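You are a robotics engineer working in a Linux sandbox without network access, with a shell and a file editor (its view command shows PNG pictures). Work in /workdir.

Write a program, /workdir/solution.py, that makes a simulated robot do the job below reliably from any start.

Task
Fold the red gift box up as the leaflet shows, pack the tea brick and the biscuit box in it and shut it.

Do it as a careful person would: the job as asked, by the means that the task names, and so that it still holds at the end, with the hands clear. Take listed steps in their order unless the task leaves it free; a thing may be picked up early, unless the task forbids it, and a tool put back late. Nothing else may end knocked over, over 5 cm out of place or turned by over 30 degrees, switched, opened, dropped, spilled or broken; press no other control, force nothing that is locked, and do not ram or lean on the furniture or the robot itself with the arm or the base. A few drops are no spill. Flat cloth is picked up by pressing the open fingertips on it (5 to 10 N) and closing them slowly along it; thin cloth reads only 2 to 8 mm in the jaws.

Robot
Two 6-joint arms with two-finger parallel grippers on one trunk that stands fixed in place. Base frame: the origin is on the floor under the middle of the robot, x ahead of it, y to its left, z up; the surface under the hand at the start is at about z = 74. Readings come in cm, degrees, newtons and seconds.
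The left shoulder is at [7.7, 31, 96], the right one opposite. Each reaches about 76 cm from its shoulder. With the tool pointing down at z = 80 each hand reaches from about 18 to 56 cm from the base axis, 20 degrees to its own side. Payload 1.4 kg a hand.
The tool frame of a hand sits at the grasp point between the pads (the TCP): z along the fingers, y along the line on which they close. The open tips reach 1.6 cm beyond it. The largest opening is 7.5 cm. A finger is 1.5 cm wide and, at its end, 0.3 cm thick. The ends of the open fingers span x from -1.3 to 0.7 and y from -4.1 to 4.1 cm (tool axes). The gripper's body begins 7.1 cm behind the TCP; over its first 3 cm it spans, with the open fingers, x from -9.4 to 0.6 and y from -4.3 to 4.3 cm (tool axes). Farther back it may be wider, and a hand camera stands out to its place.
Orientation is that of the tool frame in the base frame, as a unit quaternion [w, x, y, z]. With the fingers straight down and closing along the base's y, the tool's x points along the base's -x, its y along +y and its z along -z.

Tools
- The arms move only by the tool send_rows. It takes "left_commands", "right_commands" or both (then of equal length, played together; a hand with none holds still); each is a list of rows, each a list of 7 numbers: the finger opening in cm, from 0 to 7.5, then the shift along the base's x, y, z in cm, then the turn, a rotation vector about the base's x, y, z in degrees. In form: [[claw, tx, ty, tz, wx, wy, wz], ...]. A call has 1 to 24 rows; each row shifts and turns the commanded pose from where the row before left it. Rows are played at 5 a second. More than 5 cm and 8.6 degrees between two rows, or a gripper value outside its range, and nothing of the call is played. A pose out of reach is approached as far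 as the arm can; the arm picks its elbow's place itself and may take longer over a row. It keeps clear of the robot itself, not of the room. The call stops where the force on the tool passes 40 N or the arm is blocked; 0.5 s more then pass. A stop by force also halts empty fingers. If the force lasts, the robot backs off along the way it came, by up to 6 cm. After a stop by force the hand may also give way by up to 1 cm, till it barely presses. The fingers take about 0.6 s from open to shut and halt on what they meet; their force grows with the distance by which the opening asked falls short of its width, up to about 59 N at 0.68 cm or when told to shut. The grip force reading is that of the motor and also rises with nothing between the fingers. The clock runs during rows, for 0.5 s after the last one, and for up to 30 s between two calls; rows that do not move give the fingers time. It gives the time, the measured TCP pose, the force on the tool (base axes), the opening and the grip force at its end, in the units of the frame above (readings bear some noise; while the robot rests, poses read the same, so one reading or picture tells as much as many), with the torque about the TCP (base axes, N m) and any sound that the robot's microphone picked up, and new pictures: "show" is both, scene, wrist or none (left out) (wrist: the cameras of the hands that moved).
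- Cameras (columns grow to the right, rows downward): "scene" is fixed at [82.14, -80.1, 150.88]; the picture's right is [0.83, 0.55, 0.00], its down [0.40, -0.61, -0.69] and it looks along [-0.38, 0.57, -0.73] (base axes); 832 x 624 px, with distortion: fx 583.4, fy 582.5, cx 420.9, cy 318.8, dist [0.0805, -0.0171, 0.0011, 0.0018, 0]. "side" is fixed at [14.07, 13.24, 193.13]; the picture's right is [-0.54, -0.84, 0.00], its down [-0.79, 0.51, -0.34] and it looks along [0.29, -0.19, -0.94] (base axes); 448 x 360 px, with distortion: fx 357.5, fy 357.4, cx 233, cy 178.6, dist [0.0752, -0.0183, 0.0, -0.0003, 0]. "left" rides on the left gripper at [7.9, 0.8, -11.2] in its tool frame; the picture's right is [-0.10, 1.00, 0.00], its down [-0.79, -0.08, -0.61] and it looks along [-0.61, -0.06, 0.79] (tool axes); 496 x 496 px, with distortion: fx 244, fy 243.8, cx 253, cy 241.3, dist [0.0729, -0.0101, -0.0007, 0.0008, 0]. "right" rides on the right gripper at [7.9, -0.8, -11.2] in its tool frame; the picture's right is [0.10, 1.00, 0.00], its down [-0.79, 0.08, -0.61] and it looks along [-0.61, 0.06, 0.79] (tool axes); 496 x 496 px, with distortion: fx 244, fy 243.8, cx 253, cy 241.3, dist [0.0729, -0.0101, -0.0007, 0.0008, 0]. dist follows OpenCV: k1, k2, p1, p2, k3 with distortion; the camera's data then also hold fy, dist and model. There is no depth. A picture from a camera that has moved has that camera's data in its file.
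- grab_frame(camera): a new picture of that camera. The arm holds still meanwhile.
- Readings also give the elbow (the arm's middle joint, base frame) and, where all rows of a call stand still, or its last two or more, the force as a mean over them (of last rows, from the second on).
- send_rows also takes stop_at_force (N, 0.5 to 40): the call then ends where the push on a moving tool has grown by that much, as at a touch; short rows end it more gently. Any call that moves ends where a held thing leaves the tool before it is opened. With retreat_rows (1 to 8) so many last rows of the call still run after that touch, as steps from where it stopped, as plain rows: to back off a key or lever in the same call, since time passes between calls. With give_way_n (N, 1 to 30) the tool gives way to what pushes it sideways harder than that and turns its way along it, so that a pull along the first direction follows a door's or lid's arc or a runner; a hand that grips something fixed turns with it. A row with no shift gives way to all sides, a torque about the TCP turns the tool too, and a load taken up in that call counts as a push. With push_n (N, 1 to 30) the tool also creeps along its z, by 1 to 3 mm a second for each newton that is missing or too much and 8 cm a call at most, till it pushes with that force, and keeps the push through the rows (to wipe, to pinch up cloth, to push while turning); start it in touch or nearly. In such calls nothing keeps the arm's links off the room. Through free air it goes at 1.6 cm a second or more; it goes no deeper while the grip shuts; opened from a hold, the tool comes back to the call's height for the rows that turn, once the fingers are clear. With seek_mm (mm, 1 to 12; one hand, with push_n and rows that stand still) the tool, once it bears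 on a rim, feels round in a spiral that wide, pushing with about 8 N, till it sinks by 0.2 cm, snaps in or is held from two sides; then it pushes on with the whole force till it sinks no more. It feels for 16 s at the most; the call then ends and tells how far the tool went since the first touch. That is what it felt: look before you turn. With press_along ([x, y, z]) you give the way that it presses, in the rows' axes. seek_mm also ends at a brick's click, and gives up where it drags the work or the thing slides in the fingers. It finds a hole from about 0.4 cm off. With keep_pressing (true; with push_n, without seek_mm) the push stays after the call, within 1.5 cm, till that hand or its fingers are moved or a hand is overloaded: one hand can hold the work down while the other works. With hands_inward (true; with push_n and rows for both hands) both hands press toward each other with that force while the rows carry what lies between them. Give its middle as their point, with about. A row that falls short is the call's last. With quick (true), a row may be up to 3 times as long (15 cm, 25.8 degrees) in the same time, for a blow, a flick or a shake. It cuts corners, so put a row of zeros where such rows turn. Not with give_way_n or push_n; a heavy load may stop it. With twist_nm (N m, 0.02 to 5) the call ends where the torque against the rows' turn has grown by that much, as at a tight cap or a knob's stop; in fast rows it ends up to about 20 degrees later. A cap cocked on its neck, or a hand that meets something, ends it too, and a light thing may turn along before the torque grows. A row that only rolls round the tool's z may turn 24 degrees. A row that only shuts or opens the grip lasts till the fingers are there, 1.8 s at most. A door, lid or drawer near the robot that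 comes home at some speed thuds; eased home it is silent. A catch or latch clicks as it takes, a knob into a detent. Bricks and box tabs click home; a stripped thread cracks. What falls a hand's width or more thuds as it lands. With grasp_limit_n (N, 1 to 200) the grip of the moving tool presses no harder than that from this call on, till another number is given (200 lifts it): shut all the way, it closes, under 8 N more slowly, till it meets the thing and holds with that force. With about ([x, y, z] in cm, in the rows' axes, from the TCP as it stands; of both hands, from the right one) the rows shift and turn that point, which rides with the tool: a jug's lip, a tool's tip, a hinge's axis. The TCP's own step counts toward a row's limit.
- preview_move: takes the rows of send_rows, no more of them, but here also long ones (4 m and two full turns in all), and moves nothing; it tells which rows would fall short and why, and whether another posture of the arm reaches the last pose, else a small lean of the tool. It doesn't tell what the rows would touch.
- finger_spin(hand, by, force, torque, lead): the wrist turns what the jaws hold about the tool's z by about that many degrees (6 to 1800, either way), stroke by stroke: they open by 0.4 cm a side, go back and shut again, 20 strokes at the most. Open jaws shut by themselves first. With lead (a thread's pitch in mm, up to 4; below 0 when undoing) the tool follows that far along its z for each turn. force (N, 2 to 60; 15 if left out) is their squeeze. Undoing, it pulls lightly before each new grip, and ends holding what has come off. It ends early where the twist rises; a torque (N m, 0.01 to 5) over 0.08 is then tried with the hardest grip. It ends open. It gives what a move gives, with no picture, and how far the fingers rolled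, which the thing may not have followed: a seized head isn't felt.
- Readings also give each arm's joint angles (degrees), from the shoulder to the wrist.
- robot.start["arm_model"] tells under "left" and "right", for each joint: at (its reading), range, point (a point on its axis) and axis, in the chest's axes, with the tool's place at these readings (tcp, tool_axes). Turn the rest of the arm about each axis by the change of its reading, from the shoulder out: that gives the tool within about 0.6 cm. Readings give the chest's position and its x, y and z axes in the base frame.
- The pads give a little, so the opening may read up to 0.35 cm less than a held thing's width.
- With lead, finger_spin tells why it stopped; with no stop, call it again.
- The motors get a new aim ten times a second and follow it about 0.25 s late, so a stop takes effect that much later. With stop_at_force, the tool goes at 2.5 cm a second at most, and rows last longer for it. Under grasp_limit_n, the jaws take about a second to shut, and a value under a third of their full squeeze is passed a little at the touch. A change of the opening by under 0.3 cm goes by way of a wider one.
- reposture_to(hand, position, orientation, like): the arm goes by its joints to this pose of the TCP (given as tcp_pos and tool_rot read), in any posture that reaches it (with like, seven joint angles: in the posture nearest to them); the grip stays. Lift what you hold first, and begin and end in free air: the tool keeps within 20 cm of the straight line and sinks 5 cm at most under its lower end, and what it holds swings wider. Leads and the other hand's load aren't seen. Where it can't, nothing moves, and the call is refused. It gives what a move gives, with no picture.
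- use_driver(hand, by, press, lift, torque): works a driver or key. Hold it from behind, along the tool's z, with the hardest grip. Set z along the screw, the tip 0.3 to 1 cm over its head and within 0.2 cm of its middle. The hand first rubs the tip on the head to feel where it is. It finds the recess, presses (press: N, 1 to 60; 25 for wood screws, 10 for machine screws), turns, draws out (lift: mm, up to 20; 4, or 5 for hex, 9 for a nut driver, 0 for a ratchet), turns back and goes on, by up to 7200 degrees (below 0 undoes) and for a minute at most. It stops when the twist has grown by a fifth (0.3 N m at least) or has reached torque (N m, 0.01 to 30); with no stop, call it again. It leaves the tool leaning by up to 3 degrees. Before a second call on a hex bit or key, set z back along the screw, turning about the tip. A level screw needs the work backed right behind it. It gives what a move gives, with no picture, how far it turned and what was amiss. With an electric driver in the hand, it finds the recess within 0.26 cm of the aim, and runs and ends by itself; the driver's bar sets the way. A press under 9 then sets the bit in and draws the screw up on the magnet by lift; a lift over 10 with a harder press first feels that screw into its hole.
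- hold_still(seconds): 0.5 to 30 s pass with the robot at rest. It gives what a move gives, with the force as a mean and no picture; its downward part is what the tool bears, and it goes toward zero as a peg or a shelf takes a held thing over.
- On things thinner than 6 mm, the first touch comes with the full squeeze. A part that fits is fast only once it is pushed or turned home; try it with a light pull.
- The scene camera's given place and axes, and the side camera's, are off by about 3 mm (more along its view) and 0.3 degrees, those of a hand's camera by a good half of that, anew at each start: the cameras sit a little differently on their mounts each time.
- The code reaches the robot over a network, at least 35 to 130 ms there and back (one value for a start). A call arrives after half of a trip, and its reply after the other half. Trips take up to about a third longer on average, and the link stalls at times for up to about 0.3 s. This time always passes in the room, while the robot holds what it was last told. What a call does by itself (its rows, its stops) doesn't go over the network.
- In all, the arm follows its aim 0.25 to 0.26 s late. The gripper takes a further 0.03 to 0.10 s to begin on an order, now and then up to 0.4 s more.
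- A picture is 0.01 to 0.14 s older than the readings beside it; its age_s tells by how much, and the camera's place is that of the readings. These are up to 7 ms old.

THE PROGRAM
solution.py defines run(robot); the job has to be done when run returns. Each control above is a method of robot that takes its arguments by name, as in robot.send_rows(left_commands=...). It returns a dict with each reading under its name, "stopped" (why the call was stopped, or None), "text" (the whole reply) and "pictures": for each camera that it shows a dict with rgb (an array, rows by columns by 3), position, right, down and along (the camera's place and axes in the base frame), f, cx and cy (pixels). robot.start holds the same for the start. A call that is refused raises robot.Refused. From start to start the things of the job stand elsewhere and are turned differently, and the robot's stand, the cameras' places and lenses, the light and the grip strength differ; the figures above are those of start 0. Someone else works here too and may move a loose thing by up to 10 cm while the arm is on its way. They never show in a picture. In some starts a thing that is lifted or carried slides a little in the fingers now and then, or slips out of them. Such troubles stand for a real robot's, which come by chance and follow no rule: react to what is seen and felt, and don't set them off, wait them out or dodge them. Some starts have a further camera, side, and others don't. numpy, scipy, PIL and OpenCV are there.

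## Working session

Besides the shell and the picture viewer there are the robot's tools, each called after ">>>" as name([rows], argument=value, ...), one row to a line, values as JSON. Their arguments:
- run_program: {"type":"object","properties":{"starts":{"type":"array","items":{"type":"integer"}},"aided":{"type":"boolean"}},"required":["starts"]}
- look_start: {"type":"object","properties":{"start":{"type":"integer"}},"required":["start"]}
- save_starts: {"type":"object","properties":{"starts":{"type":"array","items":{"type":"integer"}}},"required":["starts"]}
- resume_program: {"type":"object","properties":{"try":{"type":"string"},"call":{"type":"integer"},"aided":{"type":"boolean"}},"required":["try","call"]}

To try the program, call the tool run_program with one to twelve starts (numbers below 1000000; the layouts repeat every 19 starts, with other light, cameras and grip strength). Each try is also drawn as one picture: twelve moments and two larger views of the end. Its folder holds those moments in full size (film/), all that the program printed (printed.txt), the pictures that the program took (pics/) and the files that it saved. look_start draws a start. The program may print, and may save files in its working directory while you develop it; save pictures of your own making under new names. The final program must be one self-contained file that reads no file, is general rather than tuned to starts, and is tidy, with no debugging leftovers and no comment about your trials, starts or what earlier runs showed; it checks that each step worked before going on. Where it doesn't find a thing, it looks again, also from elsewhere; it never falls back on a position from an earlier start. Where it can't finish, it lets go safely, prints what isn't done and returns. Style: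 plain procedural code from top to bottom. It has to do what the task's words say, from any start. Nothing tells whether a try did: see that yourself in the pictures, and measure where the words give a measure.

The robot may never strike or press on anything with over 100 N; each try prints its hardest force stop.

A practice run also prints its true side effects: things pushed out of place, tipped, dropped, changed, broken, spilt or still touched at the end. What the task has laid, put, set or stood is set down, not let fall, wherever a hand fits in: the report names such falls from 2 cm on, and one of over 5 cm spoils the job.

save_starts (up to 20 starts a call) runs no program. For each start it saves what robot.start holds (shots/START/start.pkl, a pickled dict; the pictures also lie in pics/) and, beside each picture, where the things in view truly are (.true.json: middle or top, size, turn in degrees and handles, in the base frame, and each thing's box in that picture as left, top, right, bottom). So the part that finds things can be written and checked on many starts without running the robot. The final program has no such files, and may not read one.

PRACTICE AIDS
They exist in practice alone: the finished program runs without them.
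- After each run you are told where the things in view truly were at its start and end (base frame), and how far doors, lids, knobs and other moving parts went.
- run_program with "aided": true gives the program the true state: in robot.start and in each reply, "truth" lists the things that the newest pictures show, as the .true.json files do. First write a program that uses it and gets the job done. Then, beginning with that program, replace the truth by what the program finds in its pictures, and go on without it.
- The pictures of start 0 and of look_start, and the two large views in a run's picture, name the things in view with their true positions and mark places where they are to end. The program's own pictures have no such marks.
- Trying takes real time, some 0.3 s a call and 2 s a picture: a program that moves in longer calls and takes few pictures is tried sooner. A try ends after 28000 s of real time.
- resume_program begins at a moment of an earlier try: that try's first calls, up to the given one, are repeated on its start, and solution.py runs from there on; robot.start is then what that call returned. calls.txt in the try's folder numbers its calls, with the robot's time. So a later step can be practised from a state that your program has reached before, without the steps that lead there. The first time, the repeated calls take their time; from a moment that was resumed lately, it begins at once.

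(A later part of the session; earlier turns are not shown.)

>>> resume_program(try="005_start18", call=10, aided=true)

```text
start 18: the program crashed; ended at 48 s after 14 calls; force stops 0; side effects: gift box is still touched; picture: runs/008_start18/film.png
truly, at the start (base frame, cm): red gift box middle [39.9, -1.8, 74.1], turned -92.0 degrees; tea brick middle [61.8, 20.9, 75.0], turned 143.0 degrees; red gift box inside top [40.3, -1.8, 74.3], turned -92.0 degrees; biscuit box middle [39.8, -35.1, 74.9], turned -59.0 degrees; red gift box right wall top middle [39.5, -18.5, 74.1], turned to 0.0 degrees (shut 90.0, open 0.0); red gift box right outer wall middle [39.6, -14.9, 74.1], turned to -0.0 degrees (shut 90.0, open 0.0); red gift box right inner wall middle [39.4, -22.0, 74.1], turned to 0.0 degrees (shut 90.0, open 0.0); red gift box right front ear middle [30.6, -13.7, 74.1], turned to -0.0 degrees (shut 90.0, open 0.0); red gift box right back ear middle [48.6, -14.2, 74.1], turned to 0.0 degrees (shut 90.0, open 0.0); red gift box front wall middle [30.8, -1.6, 74.1], turned to 0.0 degrees (shut 90.0, open 0.0); red gift box back wall middle [49.1, -2.1, 74.1], turned to -0.0 degrees (shut 90.0, open 0.0); red gift box right lid wing middle [57.8, -13.4, 74.1], turned to 0.0 degrees (shut 90.0, open 0.0); red gift box lid middle [58.1, -2.3, 74.1], turned to -0.0 degrees (shut 90.0, open 0.0); red gift box left front ear middle [31.3, 10.5, 74.1], turned to -0.0 degrees (shut 90.0, open 0.0); red gift box left outer wall middle [40.3, 11.3, 74.1], turned to -0.0 degrees (shut 90.0, open 0.0); red gift box left back ear middle [49.3, 10.1, 74.1], turned to 0.0 degrees (shut 90.0, open 0.0)
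truly, at the end (base frame, cm): red gift box middle [40.0, -1.8, 74.1], turned -92.0 degrees; tea brick middle [61.8, 20.9, 75.0], turned 143.0 degrees; red gift box inside top [40.4, -1.8, 74.3], turned -92.0 degrees; biscuit box middle [39.8, -35.1, 74.9], turned -59.0 degrees; red gift box back wall middle [49.1, -2.1, 74.1], turned to 0.0 degrees (shut 90.0, open 0.0); red gift box front wall middle [30.8, -1.6, 74.2], turned to 1.3 degrees (shut 90.0, open 0.0); red gift box left back ear middle [49.3, 10.0, 74.1], turned to 0.0 degrees (shut 90.0, open 0.0); red gift box left outer wall middle [40.3, 11.3, 74.1], turned to 0.0 degrees (shut 90.0, open 0.0); red gift box left front ear middle [31.3, 10.5, 74.2], turned to 0.0 degrees (shut 90.0, open 0.0); red gift box left wall top middle [40.4, 14.9, 74.2], turned to -0.0 degrees (shut 90.0, open 0.0); red gift box lid middle [58.1, -2.3, 74.2], turned to -0.0 degrees (shut 90.0, open 0.0); red gift box right front ear middle [30.6, -13.7, 74.2], turned to -0.0 degrees (shut 90.0, open 0.0); red gift box left lid wing middle [58.5, 8.8, 74.2], turned to 0.0 degrees (shut 90.0, open 0.0); red gift box right back ear middle [48.6, -14.2, 74.2], turned to 0.0 degrees (shut 90.0, open 0.0); red gift box right outer wall middle [39.6, -14.9, 74.2], turned to 0.0 degrees (shut 90.0, open 0.0); red gift box left inner wall middle [40.5, 18.4, 74.2], turned to -0.0 degrees (shut 90.0, open 0.0)
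truly, parts that move: red gift box right wall top turns from 90 (shut) to 0 (open) degrees: 0 at the start, 0 to 0 on the way, 0 at the end; red gift box right outer wall turns from 90 (shut) to 0 (open) degrees: -0 at the start, -0 to -0 on the way, 0 at the end; red gift box right inner wall turns from 90 (shut) to 0 (open) degrees: 0 at the start, 0 to 0 on the way, 0 at the end; red gift box right front ear turns from 90 (shut) to 0 (open) degrees: -0 at the start, -0 to -0 on the way, -0 at the end; red gift box right back ear turns from 90 (shut) to 0 (open) degrees: 0 at the start, 0 to 0 on the way, 0 at the end; red gift box front wall turns from 90 (shut) to 0 (open) degrees: 0 at the start, 0 to 1.3 on the way, 1.3 at the end; red gift box back wall turns from 90 (shut) to 0 (open) degrees: -0 at the start, -0 to -0 on the way, 0 at the end; red gift box right lid wing turns from 90 (shut) to 0 (open) degrees: 0 at the start, 0 to 0 on the way, 0 at the end
--- 0 0 -15
[-13.41   0.78   0.26] box [39.9, -1.8, 74.1] -2 t0 
-12.3 0 [-13.17   0.83   0.28] [-3.5, -2.5, 3.4] [40.0, -1.8, 74.1] -2 t0 
-11.3 0 [-12.6    0.78   0.27] [-5.7, -2.4, 3.7] [40.0, -1.8, 74.1] -2 t0 
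-10.3 0 [-12.53   0.72   0.24] [-7.5, -0.9, 5.0] [40.0, -1.8, 74.1] -2 t0 
-10.3 0.3 [-12.47   0.75   0.31] [-5.8, -1.5, 0.5] [40.0, -1.8, 74.1] -2 t0 
-10.3 0.6 [-12.46   0.75   0.32] [-5.4, -0.8, -1.3] [40.0, -1.8, 74.1] -2 t0 
-10.5 1.0 [-12.37   0.7    0.46] [-2.1, 3.3, -1.4] [40.0, -1.8, 74.1] -2 t0 
-10.5 1.6 [-11.37   1.04   1.57] [0.4, 0.9, 0.1] [40.0, -1.8, 74.1] -2 t0 F=1
-10.5 2.4 [-11.11   1.21   2.34] [0.2, 1.5, -1.0] [40.0, -1.8, 74.1] -2 t0 F=1
box [40.0, -1.8, 74.1] -2 t0 F=1
Traceback (most recent call last):
  File "solution.py", line 604, in run
    main()
    ~~~~^^
  File "solution.py", line 643, in main
    move({L:[box_pose((4,3,2),*oL)]},push={L:(0,0,0)},rest=1)
    ~~~~^^^^^^^^^^^^^^^^^^^^^^^^^^^^^^^^^^^^^^^^^^^^^^^^^^^^^
  File "solution.py", line 546, in move
    return play(tracks, gaps, show, **options)
  File "solution.py", line 514, in play
    reply = S["robot"].send_rows(show=show if first + 24 >= count else "none", **options,
Refused: row 1 steps farther than a row can; nothing moved
```

```bash
cd /workdir; ls; cat build.sh; wc -l dev/*.py; cat dev/k.py
```

```text
__pycache__
build.sh
dev
pics
runs
shots
solution.py
start0
#!/bin/bash
cd /workdir; cat dev/k.py dev/v.py dev/est.py dev/mot.py dev/dbg.py "$@" > solution.py; python3 -m py_compile solution.py
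    7 dev/L.py
   20 dev/a1.py
   42 dev/a2.py
   11 dev/a3.py
   39 dev/common.py
   53 dev/dbg.py
   18 dev/e1.py
   19 dev/e2.py
   18 dev/e3.py
   22 dev/e_cal.py
  192 dev/est.py
   93 dev/k.py
   24 dev/kin0.py
   29 dev/m0.py
  117 dev/mot.py
   31 dev/t1.py
  170 dev/v.py
  905 total
import numpy as np
import cv2
from scipy.spatial.transform import Rotation as Rot

HANDS = ("left", "right")
SIDE = {"left": 1.0, "right": -1.0}
TABLE_Z = 74.0

# ---------------------------------------------------------------- arm kinematics
JOINT_LO = np.array([-148.0, -88.0, 2.0, -88.0, 2.0, -118.0])
JOINT_HI = np.array([173.0, 118.0, 175.0, 88.0, 178.0, 118.0])
UPPER, FORE_X, FORE_Z, WRIST = 26.4, 24.5, 6.0, 7.4
TCP_FROM_WRIST = np.array([4.4, 0.0, 16.63])
DOWN = np.diag([-1.0, 1.0, -1.0])


def rot_x(a):
    c, s = np.cos(np.radians(a)), np.sin(np.radians(a))
    return np.array([[1, 0, 0], [0, c, -s], [0, s, c]])


def rot_y(a):
    c, s = np.cos(np.radians(a)), np.sin(np.radians(a))
    return np.array([[c, 0, s], [0, 1, 0], [-s, 0, c]])


def rot_z(a):
    c, s = np.cos(np.radians(a)), np.sin(np.radians(a))
    return np.array([[c, -s, 0], [s, c, 0], [0, 0, 1]])


def arm_chain(hand, q):
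    """Points on the six joint axes, the axes, and the tool's place and axes."""
    s = SIDE[hand]
    base = np.array([6.0, 30.0 * s, 96.0])
    r1 = rot_z(-s * q[0])
    shoulder = base + r1[:, 0] * 2.0
    r2 = r1 @ rot_y(q[1])
    elbow = shoulder + r2[:, 2] * UPPER
    r3 = r2 @ rot_y(q[2] - 90)
    pitch = elbow + r3 @ [FORE_X, 0, FORE_Z]
    r4 = r3 @ rot_y(q[3] - 90)
    wrist = pitch - r4[:, 2] * WRIST
    r5 = r4 @ rot_x(s * (q[4] - 90))
    tool = r5 @ rot_z(s * q[5]) @ DOWN
    points = np.array([base, shoulder, elbow, pitch, wrist, wrist])
    axes = np.array([[0, 0, -s], r1[:, 1], r1[:, 1], r1[:, 1], s * r4[:, 0], s * r5[:, 2]])
    return points, axes, wrist + tool @ TCP_FROM_WRIST, tool


def forward(hand, q):
    return arm_chain(hand, q)[2:]


def inverse(hand, pos, tool):
    """Elbow-up joint angles for a tool pose; the elbow straightens where it is too far."""
    s = SIDE[hand]
    w = pos - tool @ TCP_FROM_WRIST - [6.0, 30.0 * s, 96.0]
    swing = np.degrees(np.arctan2(w[1], w[0]))
    m = rot_z(-swing) @ tool @ DOWN
    lean = np.degrees(np.arctan2(m[0, 2], m[2, 2]))
    yaw = -np.degrees(np.arcsin(np.clip(m[1, 2], -1, 1)))
    roll = np.degrees(np.arctan2(m[1, 0], m[1, 1]))
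    x = np.hypot(w[0], w[1]) - 2.0 + WRIST * np.sin(np.radians(lean))
    z = w[2] + WRIST * np.cos(np.radians(lean))
    fore, d = np.hypot(FORE_X, FORE_Z), np.hypot(x, z)
    bend = np.degrees(np.arccos(np.clip((d * d - UPPER ** 2 - fore ** 2) / (2 * UPPER * fore), -1, 1)))
    lift = np.degrees(np.arctan2(x, z) - np.arctan2(fore * np.sin(np.radians(bend)), UPPER + fore * np.cos(np.radians(bend))))
    elbow = bend + np.degrees(np.arctan2(FORE_Z, FORE_X))
    return np.array([-s * swing, lift, elbow, lean + 180 - lift - elbow, 90 + s * yaw, s * roll])


def joint_room(q):
    """Degrees left to the nearest joint limit, a stretched elbow counting as one."""
    return min(np.min(q - JOINT_LO), np.min(JOINT_HI - q), q[2] - 18.0)


def read_joints(reply, hand):
    return np.delete(np.array(reply[hand + "_joint angles"], float), 2)


def read_pose(reply, hand):
    w, x, y, z = reply[hand + "_tool_rot"]
    return np.array(reply[hand + "_tcp_pos"], float), Rot.from_quat([x, y, z, w]).as_matrix()


def tool_axes(yaw, pitch=0.0, roll=0.0):
    """Fingers down, turned by yaw; pitch leans the tips toward the yaw direction, roll to its left."""
    return rot_z(yaw) @ rot_y(-pitch) @ rot_x(roll) @ DOWN


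def turn_between(a, b):
    return Rot.from_matrix(b @ a.T).as_rotvec(degrees=True)
```

```bash
cd /workdir; cat dev/v.py dev/est.py
```

```text
# ---------------------------------------------------------------- the blank
# Box frame: origin under the middle of the floor, x toward the lid, y to the left.
CARD = 0.3


def mirrored(half):
    return half + [(x, -y) for x, y in reversed(half)]


def blank_panels():
    """name: (parent, point on the crease, its axis, outline when flat)"""
    notch = [(-12.38, -1.12), (-11.59, -0.79), (-11.26, 0.0), (-11.59, 0.79), (-12.38, 1.12)]
    panels = {
        "floor": (None, None, None, mirrored([(-5.9, 9.83), (5.9, 9.83)])),
        "front": ("floor", (-5.9, 0), (0, 1), mirrored([(-12.38, 9.5), (-5.9, 9.5)]) + notch),
        "back": ("floor", (5.9, 0), (0, -1), mirrored([(5.9, 9.5), (12.41, 9.5)])),
        "lid": ("back", (12.41, 0), (0, -1), mirrored([(12.41, 8.7), (23.85, 8.7)])),
        "tuck": ("lid", (23.85, 0), (0, -1),
                 mirrored([(23.85, 8.25), (27.8, 8.25), (28.8, 7.98), (29.53, 7.25), (29.8, 6.25)])),
    }
    ear = [(6.25, 9.5), (6.25, 14.55), (6.65, 14.97), (10.7, 14.97), (12.1, 12.15), (12.1, 9.5)]
    wing = [(12.55, 8.7), (13.0, 9.97), (13.8, 11.27), (15.5, 12.92), (17.75, 14.3), (21.3, 14.3), (23.3, 8.7)]
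    for hand, s in SIDE.items():
        for name, parent, y, outline in (
                ("front ear", "front", 9.5, [(-x, y) for x, y in ear]),
                ("back ear", "back", 9.5, ear),
                ("outer", "floor", 9.83, [(-6.04, 9.83), (-6.04, 16.35), (6.04, 16.35), (6.04, 9.83)]),
                ("top", hand + " outer", 16.32, [(-5.6, 16.32), (-5.6, 17.01), (5.6, 17.01), (5.6, 16.32)]),
                ("inner", hand + " top", 17.01, [(-5.6, 17.01), (-5.35, 23.35), (5.35, 23.35), (5.6, 17.01)]),
                ("wing", "lid", 8.7, wing)):
            panels[hand + " " + name] = (parent, (0, s * y), (s, 0), [(x, s * y) for x, y in outline])
    return panels


PANELS = blank_panels()
NAMES = list(PANELS)


def panel_frames(place, angles):
    """For each panel the turn and shift that take its flat points to the base frame."""
    frames = {"floor": (rot_z(place[2]), np.array([place[0], place[1], TABLE_Z + CARD / 2]))}
    for name, (parent, pivot, axis, _) in PANELS.items():
        if parent:
            a = angles.get(name, 0.0)
            turn = rot_x(a * axis[0]) if axis[0] else rot_y(a * axis[1])
            p = np.array([pivot[0], pivot[1], 0.0])
            r, t = frames[parent]
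            frames[name] = (r @ turn, t + r @ (p - turn @ p))
    return frames


def outline_samples(step=0.5):
    """Points along every panel's rim on both faces: panel, point, direction, outward direction."""
    rows = []
    for i, name in enumerate(NAMES):
        poly = np.array(PANELS[name][3], float)
        ahead = np.roll(poly, -1, 0)
        sense = np.sign(np.sum(poly[:, 0] * ahead[:, 1] - poly[:, 1] * ahead[:, 0]))
        for a, b in zip(poly, ahead):
            length = np.linalg.norm(b - a)
            d = (b - a) / length
            n = max(1, int(round(length / step)))
            for k in range(n):
                for z in (-CARD / 2, CARD / 2):
                    rows.append([i, *(a + d * length * (k + 0.5) / n), z, *d, 0, sense * d[1], -sense * d[0], 0])
    rows = np.array(rows)
    return rows[:, 0].astype(int), rows[:, 1:4], rows[:, 4:7], rows[:, 7:10]


RIM_PANEL, RIM_POINT, RIM_ALONG, RIM_OUT = outline_samples()


def carried(frames, panel, points, shift=True):
    r = np.array([frames[n][0] for n in NAMES])[panel]
    out = np.einsum("nij,nj->ni", r, points)
    return out + np.array([frames[n][1] for n in NAMES])[panel] if shift else out


# ---------------------------------------------------------------- pictures
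def make_view(pic):
    """A picture without lens distortion, with its colour measures and its camera."""
    k = np.array([[pic["f"], 0, pic["cx"]], [0, pic.get("fy", pic["f"]), pic["cy"]], [0, 0, 1.0]])
    rgb = cv2.undistort(np.ascontiguousarray(pic["rgb"]), k, np.array(pic.get("dist", np.zeros(5)), float))
    c = cv2.GaussianBlur(rgb.astype(np.float32), (0, 0), 0.7) + 2.0
    r, g, b = c[..., 0], c[..., 1], c[..., 2]
    red, warm, light = (r - g) / (r + g), (g - b) / (g + b), c.max(2)
    card = (red > 0.35) & (light > 45)
    seen = card.sum() > 300
    return {"k": k, "rgb": rgb, "red": red, "warm": warm, "light": light,
            "level": np.median(red[card]) - 0.16 if seen else 0.29,
            "warm level": np.median(warm[card]) + 0.035 if seen else 0.135, "dark level": 45.0,
            "pos": np.array(pic["position"], float),
            "axes": Rot.from_matrix(np.array([pic["right"], pic["down"], pic["along"]], float).T).as_matrix()}


def to_pixels(k, pos, axes, points):
    c = (points - pos) @ axes
    z = np.maximum(c[..., 2], 1e-3)
    return np.stack([k[0, 0] * c[..., 0] / z + k[0, 2], k[1, 1] * c[..., 1] / z + k[1, 2]], -1), c[..., 2]


def sample(image, uv):
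    uv = uv.astype(np.float32)
    if uv.ndim == 2:
        return sample(image, uv[:, None])[:, 0]
    return cv2.remap(image, uv[..., 0], uv[..., 1], cv2.INTER_LINEAR, borderMode=cv2.BORDER_CONSTANT)


def clip_near(points, pos, axes, near=1.5):
    depth = (points - pos) @ axes[:, 2] - near
    if depth.min() > 0:
        return points
    out = []
    for i in range(len(points)):
        if (depth[i - 1] > 0) != (depth[i] > 0):
            out.append(points[i - 1] + (points[i] - points[i - 1]) * depth[i - 1] / (depth[i - 1] - depth[i]))
        if depth[i] > 0:
            out.append(points[i])
    return np.array(out)


def box_mask(view, pos, axes, frames):
    mask = np.zeros(view["red"].shape, np.uint8)
    for name in NAMES:
        r, t = frames[name]
        flat = np.array(PANELS[name][3], float) @ r[:, :2].T + t
        for z in (-CARD / 2, 0.0, CARD / 2):
            poly = clip_near(flat + z * r[:, 2], pos, axes)
            if len(poly) > 2:
                uv = to_pixels(view["k"], pos, axes, poly)[0]
                cv2.fillPoly(mask, [np.round(uv * 8).astype(np.int32)], 255, cv2.LINE_8, 3)
    return mask


def silhouette(view, pos, axes, frames):
    """The rim points that lie on the box's outline in a view, their pixels and outward normals."""
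    world = carried(frames, RIM_PANEL, RIM_POINT)
    uv, depth = to_pixels(view["k"], pos, axes, world)
    d = to_pixels(view["k"], pos, axes, world + 0.1 * carried(frames, RIM_PANEL, RIM_ALONG, False))[0] - uv
    normal = np.stack([d[:, 1], -d[:, 0]], 1) / (np.linalg.norm(d, axis=1, keepdims=True) + 1e-9)
    inward = to_pixels(view["k"], pos, axes, world - 0.5 * carried(frames, RIM_PANEL, RIM_OUT, False))[0] - uv
    normal *= np.where(np.sum(normal * inward, 1) > 0, -1.0, 1.0)[:, None]
    twin = np.arange(len(uv)) ^ 1
    h, w = view["red"].shape
    keep = (depth > 3) & (np.sum((uv - uv[twin]) * normal, 1) > 0)
    keep &= (uv[:, 0] > 4) & (uv[:, 0] < w - 5) & (uv[:, 1] > 4) & (uv[:, 1] < h - 5)
    index = np.nonzero(keep)[0]
    if len(index):
        mask = box_mask(view, pos, axes, frames)
        free = (sample(mask, uv[index] + 2.2 * normal[index]) < 64) & (sample(mask, uv[index] + 5 * normal[index]) < 64)
        index = index[free]
    return index, uv[index], normal[index]


def find_edges(view, uv, normal, reach):
    """How far along each normal red card gives way to table; nan where it does not."""
    t = np.arange(-reach - 3, reach + 4, dtype=np.float32)
    line = uv[:, None] + normal[:, None] * t[None, :, None]
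    red, warm, light = (sample(view[key], line) for key in ("red", "warm", "light"))
    inside, outside = red[:, :-7], red[:, 7:]
    level = view["level"]
    ok = (red[:, 3:-4] >= level) & (red[:, 4:-3] < level) & (inside > level + 0.03) & (outside < level - 0.03)
    ok &= (warm[:, 7:] > view["warm level"]) & (light[:, 7:] > view["dark level"])
    a, b = red[:, 3:-4], red[:, 4:-3]
    where = t[3:-4] + (a - level) / np.maximum(a - b, 1e-6)
    cost = np.where(ok, np.abs(where), np.inf)
    best = np.argmin(cost, 1)
    rows = np.arange(len(uv))
    return np.where(np.isfinite(cost[rows, best]), where[rows, best], np.nan)

# ---------------------------------------------------------------- what is known, and how well
# One state vector holds the errors of both arms (joint offsets, mount of the arm, mount of its
# camera), those of the fixed cameras, the box's place and the angle of every crease.
ARM_AT = {"left": 0, "right": 18}
CAMERA_AT = {"scene": 36, "side": 42}
PLACE_AT = 48
ANGLE_AT = {name: 50 + i for i, name in enumerate(NAMES) if i}
STATE_SIZE = 50 + len(NAMES)
RAD = np.pi / 180
S = {}


def descends(name, root):
    return name == root or (PANELS[name][0] is not None and descends(PANELS[name][0], root))


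RIDES_ON = np.array([[descends(name, root) for root in NAMES[1:]] for name in NAMES], float)


def begin(robot):
    arm = [0.7, 0.7, 0.7, 2.8, 2.8, 2.8, 1.2, 0.9, 0.5, 0.3, 0.4, 0.3, 0.17, 0.12, 0.17, 0.2, 0.25, 0.15]
    fixed = [0.4, 0.4, 0.4, 0.3, 0.3, 0.3]
    S.clear()
    S.update(robot=robot, reply=robot.start, x=np.zeros(STATE_SIZE),
             cov=np.diag(np.array(arm * 2 + fixed * 2 + [2.0, 2.0, 3.0] + [0.05] * (len(NAMES) - 1)) ** 2),
             aim={h: read_pose(robot.start, h) for h in HANDS},
             want={h: read_joints(robot.start, h) for h in HANDS},
             drag={h: np.zeros(6) for h in HANDS},
             push={h: np.zeros(3) for h in HANDS},
             gap={h: 7.5 for h in HANDS})


def place():
    return S["x"][PLACE_AT:PLACE_AT + 3]


def angles(x=None):
    x = S["x"] if x is None else x
    return {name: x[i] for name, i in ANGLE_AT.items()}


def expect(index, value, spread):
    """Forget what was known of one figure of the state and put a guess in its place."""
    S["x"][index] = value
    S["cov"][index, :] = S["cov"][:, index] = 0.0
    S["cov"][index, index] = spread ** 2


def loosen_place(cm, degrees):
    for i, spread in enumerate((cm, cm, degrees)):
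        S["cov"][PLACE_AT + i, PLACE_AT + i] += spread ** 2


def turned(rotvec):
    return Rot.from_rotvec(np.asarray(rotvec) * RAD).as_matrix()


def joint_slack(hand, q, x):
    """True joint angles less the read ones: offsets, and sag and play under the arm's weight."""
    points, axes, _, tool = arm_chain(hand, q)
    masses = ((1, (points[1] + points[2]) / 2, 1.3), (2, (points[2] + points[3]) / 2, 1.0),
              (3, (points[3] + points[4]) / 2, 0.45), (5, points[4] + tool @ [0.6, 0, 4.8], 1.1))
    load = np.zeros(6)
    for last, centre, kg in masses:
        arm = centre - points[:last + 1]
        load[:last + 1] += (arm[:, 0] * axes[:last + 1, 1] - arm[:, 1] * axes[:last + 1, 0]) * kg * 0.0981
    slack = np.array([0, 0.05, 0, 0.3, 0.3, 0.3]) * load + np.array([0, 0, 0, 0.13, 0.13, 0.13]) * np.tanh(load / 0.1)
    slack[0] = -0.15 * S["drag"][hand][0]
    return x[ARM_AT[hand]:ARM_AT[hand] + 6] + slack


def arm_mount(hand, x):
    i = ARM_AT[hand]
    r = turned(x[i + 9:i + 12] + [0, -0.7, 0])
    foot = np.array([6.0, 30.0 * SIDE[hand], 96.0])
    return r, foot - r @ foot + x[i + 6:i + 9]


def true_chain(hand, q, x):
    points, axes, pos, tool = arm_chain(hand, q + joint_slack(hand, q, x))
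    r, t = arm_mount(hand, x)
    return points @ r.T + t, axes @ r.T, r @ pos + t, r @ tool


def joints_for(hand, pos, tool):
    """The joint readings at which the tool truly has this pose."""
    r, t = arm_mount(hand, S["x"])
    q = inverse(hand, r.T @ (pos - t), r.T @ tool)
    return q - joint_slack(hand, q, S["x"])


def hand_pose(hand):
    """Where the tool truly is now."""
    return true_chain(hand, inverse(hand, *read_pose(S["reply"], hand)), S["x"])[2:]


def screws(points, axes):
    """Twists (per degree) of turns about axes through points, one to a column."""
    return np.vstack([np.cross(points, axes).T, np.asarray(axes).T]) * RAD


def shifts(axes):
    return np.vstack([np.asarray(axes).T, np.zeros((3, len(axes)))])


def view_pose(view, x, wobble):
    """A camera's true place and axes, and how they move with the state and with its own wobble."""
    name = view["name"]
    moves = np.zeros((6, STATE_SIZE))
    if name in HANDS:
        i = ARM_AT[name]
        points, axes, tcp, tool = true_chain(name, view["q"], x)
        pos = tcp + tool @ (view["mount pos"] + x[i + 12:i + 15])
        frame = tool @ turned(x[i + 15:i + 18]) @ view["mount axes"]
        moves[:, i:i + 18] = np.hstack([screws(points, axes), shifts(np.eye(3)), screws([points[0]] * 3, np.eye(3)),
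                                        shifts(tool.T), screws([pos] * 3, tool.T)])
    else:
        i = CAMERA_AT[name]
        pos, frame = view["pos"] + x[i:i + 3], turned(x[i + 3:i + 6]) @ view["axes"]
        moves[:, i:i + 6] = np.hstack([shifts(np.eye(3)), screws([pos] * 3, np.eye(3))])
    own = np.hstack([shifts(np.eye(3)), screws([pos] * 3, np.eye(3))])
    return pos + wobble[:3], turned(wobble[3:]) @ frame, moves, own


def views_of(reply):
    views = []
    for name, pic in reply["pictures"].items():
        view = make_view(pic)
        view["name"] = name
        view["wobble"] = np.array([0.06] * 3 + [0.13] * 3) if name in HANDS else np.full(6, 0.01)
        if name in HANDS:
            pos, tool = read_pose(reply, name)
            view.update({"q": inverse(name, pos, tool), "mount pos": tool.T @ (view["pos"] - pos),
                         "mount axes": tool.T @ view["axes"]})
        views.append(view)
    return views


def edge_terms(view, x, wobble, cov, least, most):
    """Offsets between the box's outline and the picture's edges, and their derivatives."""
    pos, axes, moves, own = view_pose(view, x, wobble)
    frames = panel_frames(x[PLACE_AT:PLACE_AT + 3], angles(x))
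    index, uv, normal = silhouette(view, pos, axes, frames)
    if len(index) < 4:
        return None
    panel = RIM_PANEL[index]
    world = carried(frames, panel, RIM_POINT[index])
    c = (world - pos) @ axes
    g = np.stack([normal[:, 0], normal[:, 1], -np.sum(normal * c[:, :2], 1) / c[:, 2]], 1)
    g = (g * view["k"][0, 0] / c[:, 2:]) @ axes.T
    wrench = np.hstack([g, np.cross(world, g)])
    jac = -wrench @ moves
    jac[:, PLACE_AT:PLACE_AT + 3] = wrench @ np.hstack([shifts(np.eye(3)[:2]), screws([frames["floor"][1]], [[0, 0, 1]])])
    pivots = [frames[n][0] @ [*PANELS[n][1], 0] + frames[n][1] for n in NAMES[1:]]
    creases = [frames[n][0] @ [*PANELS[n][2], 0] for n in NAMES[1:]]
    jac[:, PLACE_AT + 3:] = (wrench @ screws(pivots, creases)) * RIDES_ON[panel]
    doubt = np.sqrt(np.sum((jac @ cov) * jac, 1))
    reach = np.clip(3 * doubt + 2, least, most)
    offset = find_edges(view, uv, normal, int(np.ceil(reach.max())))
    ok = np.abs(np.nan_to_num(offset, nan=1e3)) <= reach
    return offset[ok], jac[ok], -wrench[ok] @ own, reach[ok], panel[ok], len(index)


def fit_views(views, steps=(60, 45, 30, 20, 12, 8, 5, 3, 3)):
    """Bring the state into line with the outline of the box in these views. Returns the share of it found."""
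    n = STATE_SIZE
    size = n + 6 * len(views)
    prior = np.zeros((size, size))
    prior[:n, :n] = np.linalg.inv(S["cov"])
    prior[n:, n:] = np.diag(np.concatenate([v["wobble"] for v in views]) ** -2.0)
    start = np.r_[S["x"], np.zeros(size - n)]
    x = start.copy()
    for most in steps:
        info, pull, found, sought = prior.copy(), prior @ (start - x), 0, 0
        for k, view in enumerate(views):
            own = slice(n + 6 * k, n + 6 * k + 6)
            terms = edge_terms(view, x[:n], x[own], S["cov"], 3, most)
            if terms:
                offset, jac, jac_own, reach, panel, count = terms
                full = np.zeros((len(offset), size))
                full[:, :n], full[:, own] = jac, jac_own
                scale = np.maximum(reach / 4, 0.7)
                weight = 0.15 / (scale ** 2 + offset ** 2)
                info += full.T @ (full * weight[:, None])
                pull += full.T @ (weight * offset)
                found, sought = found + np.sum(np.abs(offset) < 1.5), sought + count
        x += np.linalg.solve(info, pull)
    S["x"], S["cov"] = x[:n], np.linalg.inv(info)[:n, :n]
    for k, view in enumerate(views):
        view["true pos"], view["true axes"] = view_pose(view, S["x"], x[n + 6 * k:n + 6 * k + 6])[:2]
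    return found / max(sought, 1)
```

```bash
cd /workdir; cat dev/mot.py dev/dbg.py dev/e3.py dev/L.py dev/common.py
```

```text
# ---------------------------------------------------------------- moving
STICK = np.array([0.24, 0.8, 0.6, 0.45, 0.5, 0.42])  # degrees by which friction holds each joint back
STIFF = np.array([70.0, 70.0, 80.0, 14.0, 14.0, 8.0])  # N m per radian of each joint's servo
TIP = np.array([0.0, 0.0, 1.75])  # end of the shut fingers in the tool frame


class Trouble(Exception):
    pass


def to_base(point):
    """A point of the box frame (z from the table up) in the base frame."""
    return rot_z(place()[2]) @ np.asarray(point, float) + [place()[0], place()[1], TABLE_Z]


def to_box(point):
    return rot_z(place()[2]).T @ (point - [place()[0], place()[1], TABLE_Z])


def box_pose(point, yaw, pitch=0.0, roll=0.0, at=TIP):
    """The tool pose that puts the tool's point `at` on a point of the box frame."""
    tool = tool_axes(yaw + place()[2], pitch, roll)
    return to_base(point) - tool @ at, tool


def aimed_pose(hand):
    return true_chain(hand, S["want"][hand], S["x"])[2:]


def reachable(hand, pose, room=2.0):
    return joint_room(joints_for(hand, *pose)) >= room


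def lead_for(hand, q, force):
    """Degrees by which the joints must be led for the fingertips to push with this force."""
    points, axes, pos, tool = arm_chain(hand, q)
    return np.degrees(np.sum(axes * np.cross(pos + tool @ TIP - points, force), 1) / 100 / STIFF)


def play(tracks, gaps, show="none", push=None, **options):
    """Run lists of joint readings, one entry to a row, leading each joint by its friction and its load."""
    rows = {}
    for hand, track in tracks.items():
        rows[hand] = []
        before = S["push"][hand]
        after = S["push"][hand] = np.array((push or {}).get(hand, before), float)
        for i, (q, gap) in enumerate(zip(track, gaps[hand])):
            force = before + (after - before) * min(1.0, (i + 1) / min(3, len(track)))
            if joint_room(q) < 0.8:
                raise Trouble("a pose lies out of the %s arm's reach %s" % (hand, np.round(q)))
            S["drag"][hand] = np.clip(S["drag"][hand] + (q - S["want"][hand]) / 0.1, -1, 1)
            pos, tool = forward(hand, q + STICK * S["drag"][hand] + lead_for(hand, q, force))
            old_pos, old_tool = S["aim"][hand]
            rows[hand].append([float(v) for v in (gap, *(pos - old_pos), *turn_between(old_tool, tool))])
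            S["aim"][hand], S["want"][hand], S["gap"][hand] = (pos, tool), q, gap
    count = len(next(iter(rows.values())))
    for first in range(0, count, 24):
        reply = S["robot"].send_rows(show=show if first + 24 >= count else "none", **options,
                                     **{hand + "_commands": rows[hand][first:first + 24] for hand in rows})
        S["reply"] = reply
        note(reply, tracks)
        short = [key for key in reply if "out of reach" in key]
        if reply["stopped"] or short:
            for hand in tracks:
                S["aim"][hand], S["want"][hand] = read_pose(reply, hand), read_joints(reply, hand)
                S["drag"][hand], S["push"][hand] = np.zeros(6), np.zeros(3)
            raise Trouble(reply["stopped"] or reply[short[0]])
    return reply


def move(paths, speed=12.0, gap=None, rest=0, show="none", **options):
    """Take the hands through lists of tool poses, in straight lines and in step with each other."""
    paths = {hand: [aimed_pose(hand)] + list(path) for hand, path in paths.items()}
    length = max(len(path) for path in paths.values())
    tracks = {hand: [] for hand in paths}
    for k in range(1, length):
        legs = {hand: (path[min(k - 1, len(path) - 1)], path[min(k, len(path) - 1)]) for hand, path in paths.items()}
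        count = max(max(np.linalg.norm(b[0] - a[0]) * 5 / speed, np.linalg.norm(turn_between(a[1], b[1])) / min(6.0, speed))
                    for a, b in legs.values())
        count = max(1, int(np.ceil(count)))
        for hand, (a, b) in legs.items():
            turn = turn_between(a[1], b[1])
            for i in range(1, count + 1):
                tracks[hand].append(joints_for(hand, a[0] + (b[0] - a[0]) * i / count, turned(turn * i / count) @ a[1]))
    gaps = {}
    for hand, track in tracks.items():
        track += [track[-1] if track else S["want"][hand]] * rest
        wanted = gap.get(hand) if isinstance(gap, dict) else gap
        gaps[hand] = [S["gap"][hand] if wanted is None else wanted] * len(track)
    return play(tracks, gaps, show, **options)


def swing(targets, gap=None, rest=0, show="none"):
    """Take the hands to tool poses through free air, turning the joints evenly."""
    goal = {hand: joints_for(hand, *pose) for hand, pose in targets.items()}
    count = 1
    while True:
        tracks = {hand: [S["want"][hand] + (q - S["want"][hand]) * i / count for i in range(count + 1)]
                  for hand, q in goal.items()}
        poses = [[forward(hand, q) for q in track] for hand, track in tracks.items()]
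        if all(np.linalg.norm(b[0] - a[0]) < 3.2 and np.linalg.norm(turn_between(a[1], b[1])) < 6.0
               for row in poses for a, b in zip(row, row[1:])):
            break
        count += 1
    tracks = {hand: track[1:] + [track[-1]] * rest for hand, track in tracks.items()}
    return play(tracks, {hand: [S["gap"][hand] if gap is None else gap] * (count + rest) for hand in tracks}, show)


def tip_now(hand, at=TIP):
    pos, tool = hand_pose(hand)
    return to_box(pos + tool @ at)


def tip_aimed(hand, at=TIP):
    pos, tool = aimed_pose(hand)
    return to_box(pos + tool @ at)

import pickle, time
np.set_printoptions(suppress=True, precision=2, linewidth=200)
LOG = []
SHORT = {"front wall": "F", "back wall": "B", "lid": "lid", "tuck flap": "tuck", "left front ear": "LFe", "left back ear": "LBe",
         "right front ear": "RFe", "right back ear": "RBe", "left outer wall": "Lo", "left wall top": "Lt", "left inner wall": "Li",
         "right outer wall": "Ro", "right wall top": "Rt", "right inner wall": "Ri", "left lid wing": "Lw", "right lid wing": "Rw"}
def truth(reply=None):
    return {t["name"].replace("red gift box ", ""): t for t in (reply or S["reply"]).get("truth", [])}
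def tstr(reply=None):
    T = truth(reply); b = T.get("red gift box"); out = ""
    if b: out = "box %s %.0f t%s" % (b["centre"], b["yaw"] + 90, b.get("tilt"))
    return out + " " + " ".join("%s=%.0f" % (SHORT[k], T[k]["now"]) for k in SHORT if k in T and abs(T[k]["now"]) > 1)
def note(reply, tracks):
    LOG.append(dict(t=reply["time_s"], want={h: S["want"][h].copy() for h in HANDS}, drag={h: S["drag"][h].copy() for h in HANDS},
                    aim=dict(S["aim"]), push=dict(S["push"]), gap=dict(S["gap"]), x=S["x"].copy(), cov=S["cov"].copy(), r=reply))
    for k in reply:
        if any(w in k for w in ("leant", "sound", "heard", "click")): print("   !", k, reply[k])
def say(tag, *hands):
    r = S["reply"]
    print("#%d %s" % (len(LOG), tag), " ".join("%s %s d%s F%s" % (h[0].upper(), tip_now(h), tip_now(h) - tip_aimed(h), np.round(r.get(h + "_mean force", r[h + "_ft_force"]), 0)) for h in hands), tstr())
def dump():
    pickle.dump(LOG, open("log.pkl", "wb"))
def resume(run, call):
    L = pickle.load(open("/workdir/runs/%s/log.pkl" % run, "rb"))
    e = [l for l in L if abs(l["t"] - S["reply"]["time_s"]) < 0.3][-1] if call is None else L[call - 1]
    for k in ("want", "drag", "aim", "push", "gap", "x", "cov"): S[k] = e[k]
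    LOG.extend(L[:L.index(e) + 1] if call is None else L[:call])
def run(robot):
    begin(robot)
    try:
        main()
    except Trouble as e:
        print("TROUBLE", e)
    finally:
        dump()
def calibrate_dev():
    b = truth()["red gift box"]
    S["x"][PLACE_AT:PLACE_AT + 3] = [*b["centre"][:2], b["yaw"] + 90]
    fit_views([v for v in views_of(S["reply"]) if v["name"] not in HANDS])
    c = np.array([place()[0], place()[1], TABLE_Z])
    for h in HANDS:
        s = SIDE[h]
        for d, o in (((-4, 10, 20), (-40, 5, 0)), ((-8, 4, 12), (0, 10, -15)), ((0, 5, 10), (-100, 10, 15)), ((-4, 10, 20), (-50, 20, 10))):
            swing({h: (c + np.array(d) * [1, s, 1], tool_axes(o[0] * s, o[1], o[2] * s))}, gap=0, rest=1, show="wrist")
            print(h, "%.2f" % fit_views(views_of(S["reply"])), place(), end="; ")
        swing({h: (np.array([30, 30 * s, 96.0]), tool_axes(-30 * s, 10))})
    print("\n", S["x"][:18], "\n", S["x"][18:36])
def sync_place(off):
    b = truth()["red gift box"]
    S["x"][PLACE_AT:PLACE_AT + 2] = np.array(b["centre"][:2]) + off
def place_offset():
    return place()[:2] - np.array(truth()["red gift box"]["centre"][:2])
def main():
    resume('005_start18',10)
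    L,Rr='left','right'
    off=place_offset()
    oL=(-90,20,10); Y=1
    swing({L:box_pose((4.0,3,6),*oL),Rr:box_pose((-13.2,Y,6),90,0,-15)},show='both')
    for gap,pitch,roll in ((0,0,-15),(0,0,0),(6,0,-12),(0,20,-15)):
        print('---',gap,pitch,roll)
        sync_place(off)
        at=TIP+[0.6*(pitch>0),gap/2,0]
        P=lambda x,z: box_pose((x,Y,z),90,pitch,roll,at)
        move({L:[box_pose((4.0,3,2),*oL)],Rr:[P(-13.3,3)]},gap={Rr:gap})
        move({L:[box_pose((4.0,3,0.6),*oL)],Rr:[P(-13.3,0.0)]},speed=6)
        move({L:[],Rr:[]},rest=3,push={L:(0,0,-15)}); print(tip_now(Rr,at),tstr())
        for x,z in ((-12.3,0),(-11.3,0),(-10.3,0),(-10.3,0.3),(-10.3,0.6),(-10.5,1.0),(-10.5,1.6),(-10.5,2.4)):
            move({Rr:[P(x,z)]},speed=2,rest=1); print(x,z,tip_now(Rr,at),S['reply']['right_ft_force'],tstr()[4:])
        move({Rr:[P(-15,2),P(-15,4)]},push={Rr:(0,0,0)},rest=1); print(tstr())
        move({L:[box_pose((4,3,2),*oL)]},push={L:(0,0,0)},rest=1)
import sys; sys.path.insert(0,'/workdir/dev')
for f in ('k','v','est','mot','dbg'): exec(open(f'/workdir/dev/{f}.py').read())
from common import load,montage,loadpic
def getlog(run): return pickle.load(open(f'/workdir/runs/{run}/log.pkl','rb'))
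def setstate(e):
    for k in ("want", "drag", "aim", "push", "gap", "x", "cov"): S[k] = e[k]
    S['reply']=e['r']
import pickle, json, numpy as np, cv2
def load(s):
    return pickle.load(open(f'/workdir/shots/{s}/start.pkl','rb'))
def truth(s):
    out={}
    import glob
    for f in glob.glob(f'/workdir/shots/{s}/pics/*.true.json'):
        for t in json.load(open(f))['things']:
            out[t['name']]=t
    return out
def project(cam,P):
    P=np.asarray(P,float)
    d=P-np.asarray(cam['position'])
    x=d@np.asarray(cam['right']); y=d@np.asarray(cam['down']); z=d@np.asarray(cam['along'])
    z=np.maximum(z,1e-3)
    x=x/z;y=y/z
    k1,k2,p1,p2,k3=cam.get('dist',[0]*5)
    r2=np.minimum(x*x+y*y,4)
    g=1+k1*r2+k2*r2*r2+k3*r2**3
    xd=x*g+2*p1*x*y+p2*(r2+2*x*x)
    yd=y*g+p1*(r2+2*y*y)+2*p2*x*y
    return np.stack([cam['f']*xd+cam['cx'],cam.get('fy',cam['f'])*yd+cam['cy']],-1)
def topdown(cam,z=74.2,x0=5,x1=90,y0=-65,y1=65,s=5):
    xs=np.arange(x1,x0,-1/s); ys=np.arange(y1,y0,-1/s)
    X,Y=np.meshgrid(xs,ys,indexing='ij')
    uv=project(cam,np.stack([X,Y,np.full_like(X,z)],-1)).astype(np.float32)
    return cv2.remap(cam['rgb'],uv[...,0],uv[...,1],cv2.INTER_CUBIC)
def loadpic(path):
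    cam=json.load(open(path+'.json'))
    cam={k:(np.array(v) if isinstance(v,list) else v) for k,v in cam.items()}
    cam['rgb']=cv2.imread(path+'.png')[...,::-1].copy()
    return cam
def montage(ims,cols,path,scale=1.0,gain=1.0):
    h=max(i.shape[0] for i in ims); w=max(i.shape[1] for i in ims)
    ims=[cv2.copyMakeBorder(i,0,h-i.shape[0],0,w-i.shape[1],0) for i in ims]
    while len(ims)%cols: ims.append(ims[0]*0)
    M=np.vstack([np.hstack(ims[i:i+cols]) for i in range(0,len(ims),cols)])
    if scale!=1: M=cv2.resize(M,None,fx=scale,fy=scale,interpolation=cv2.INTER_AREA if scale<1 else cv2.INTER_CUBIC)
    cv2.imwrite(path,np.clip(M[...,::-1]*float(gain),0,255).astype(np.uint8))
```

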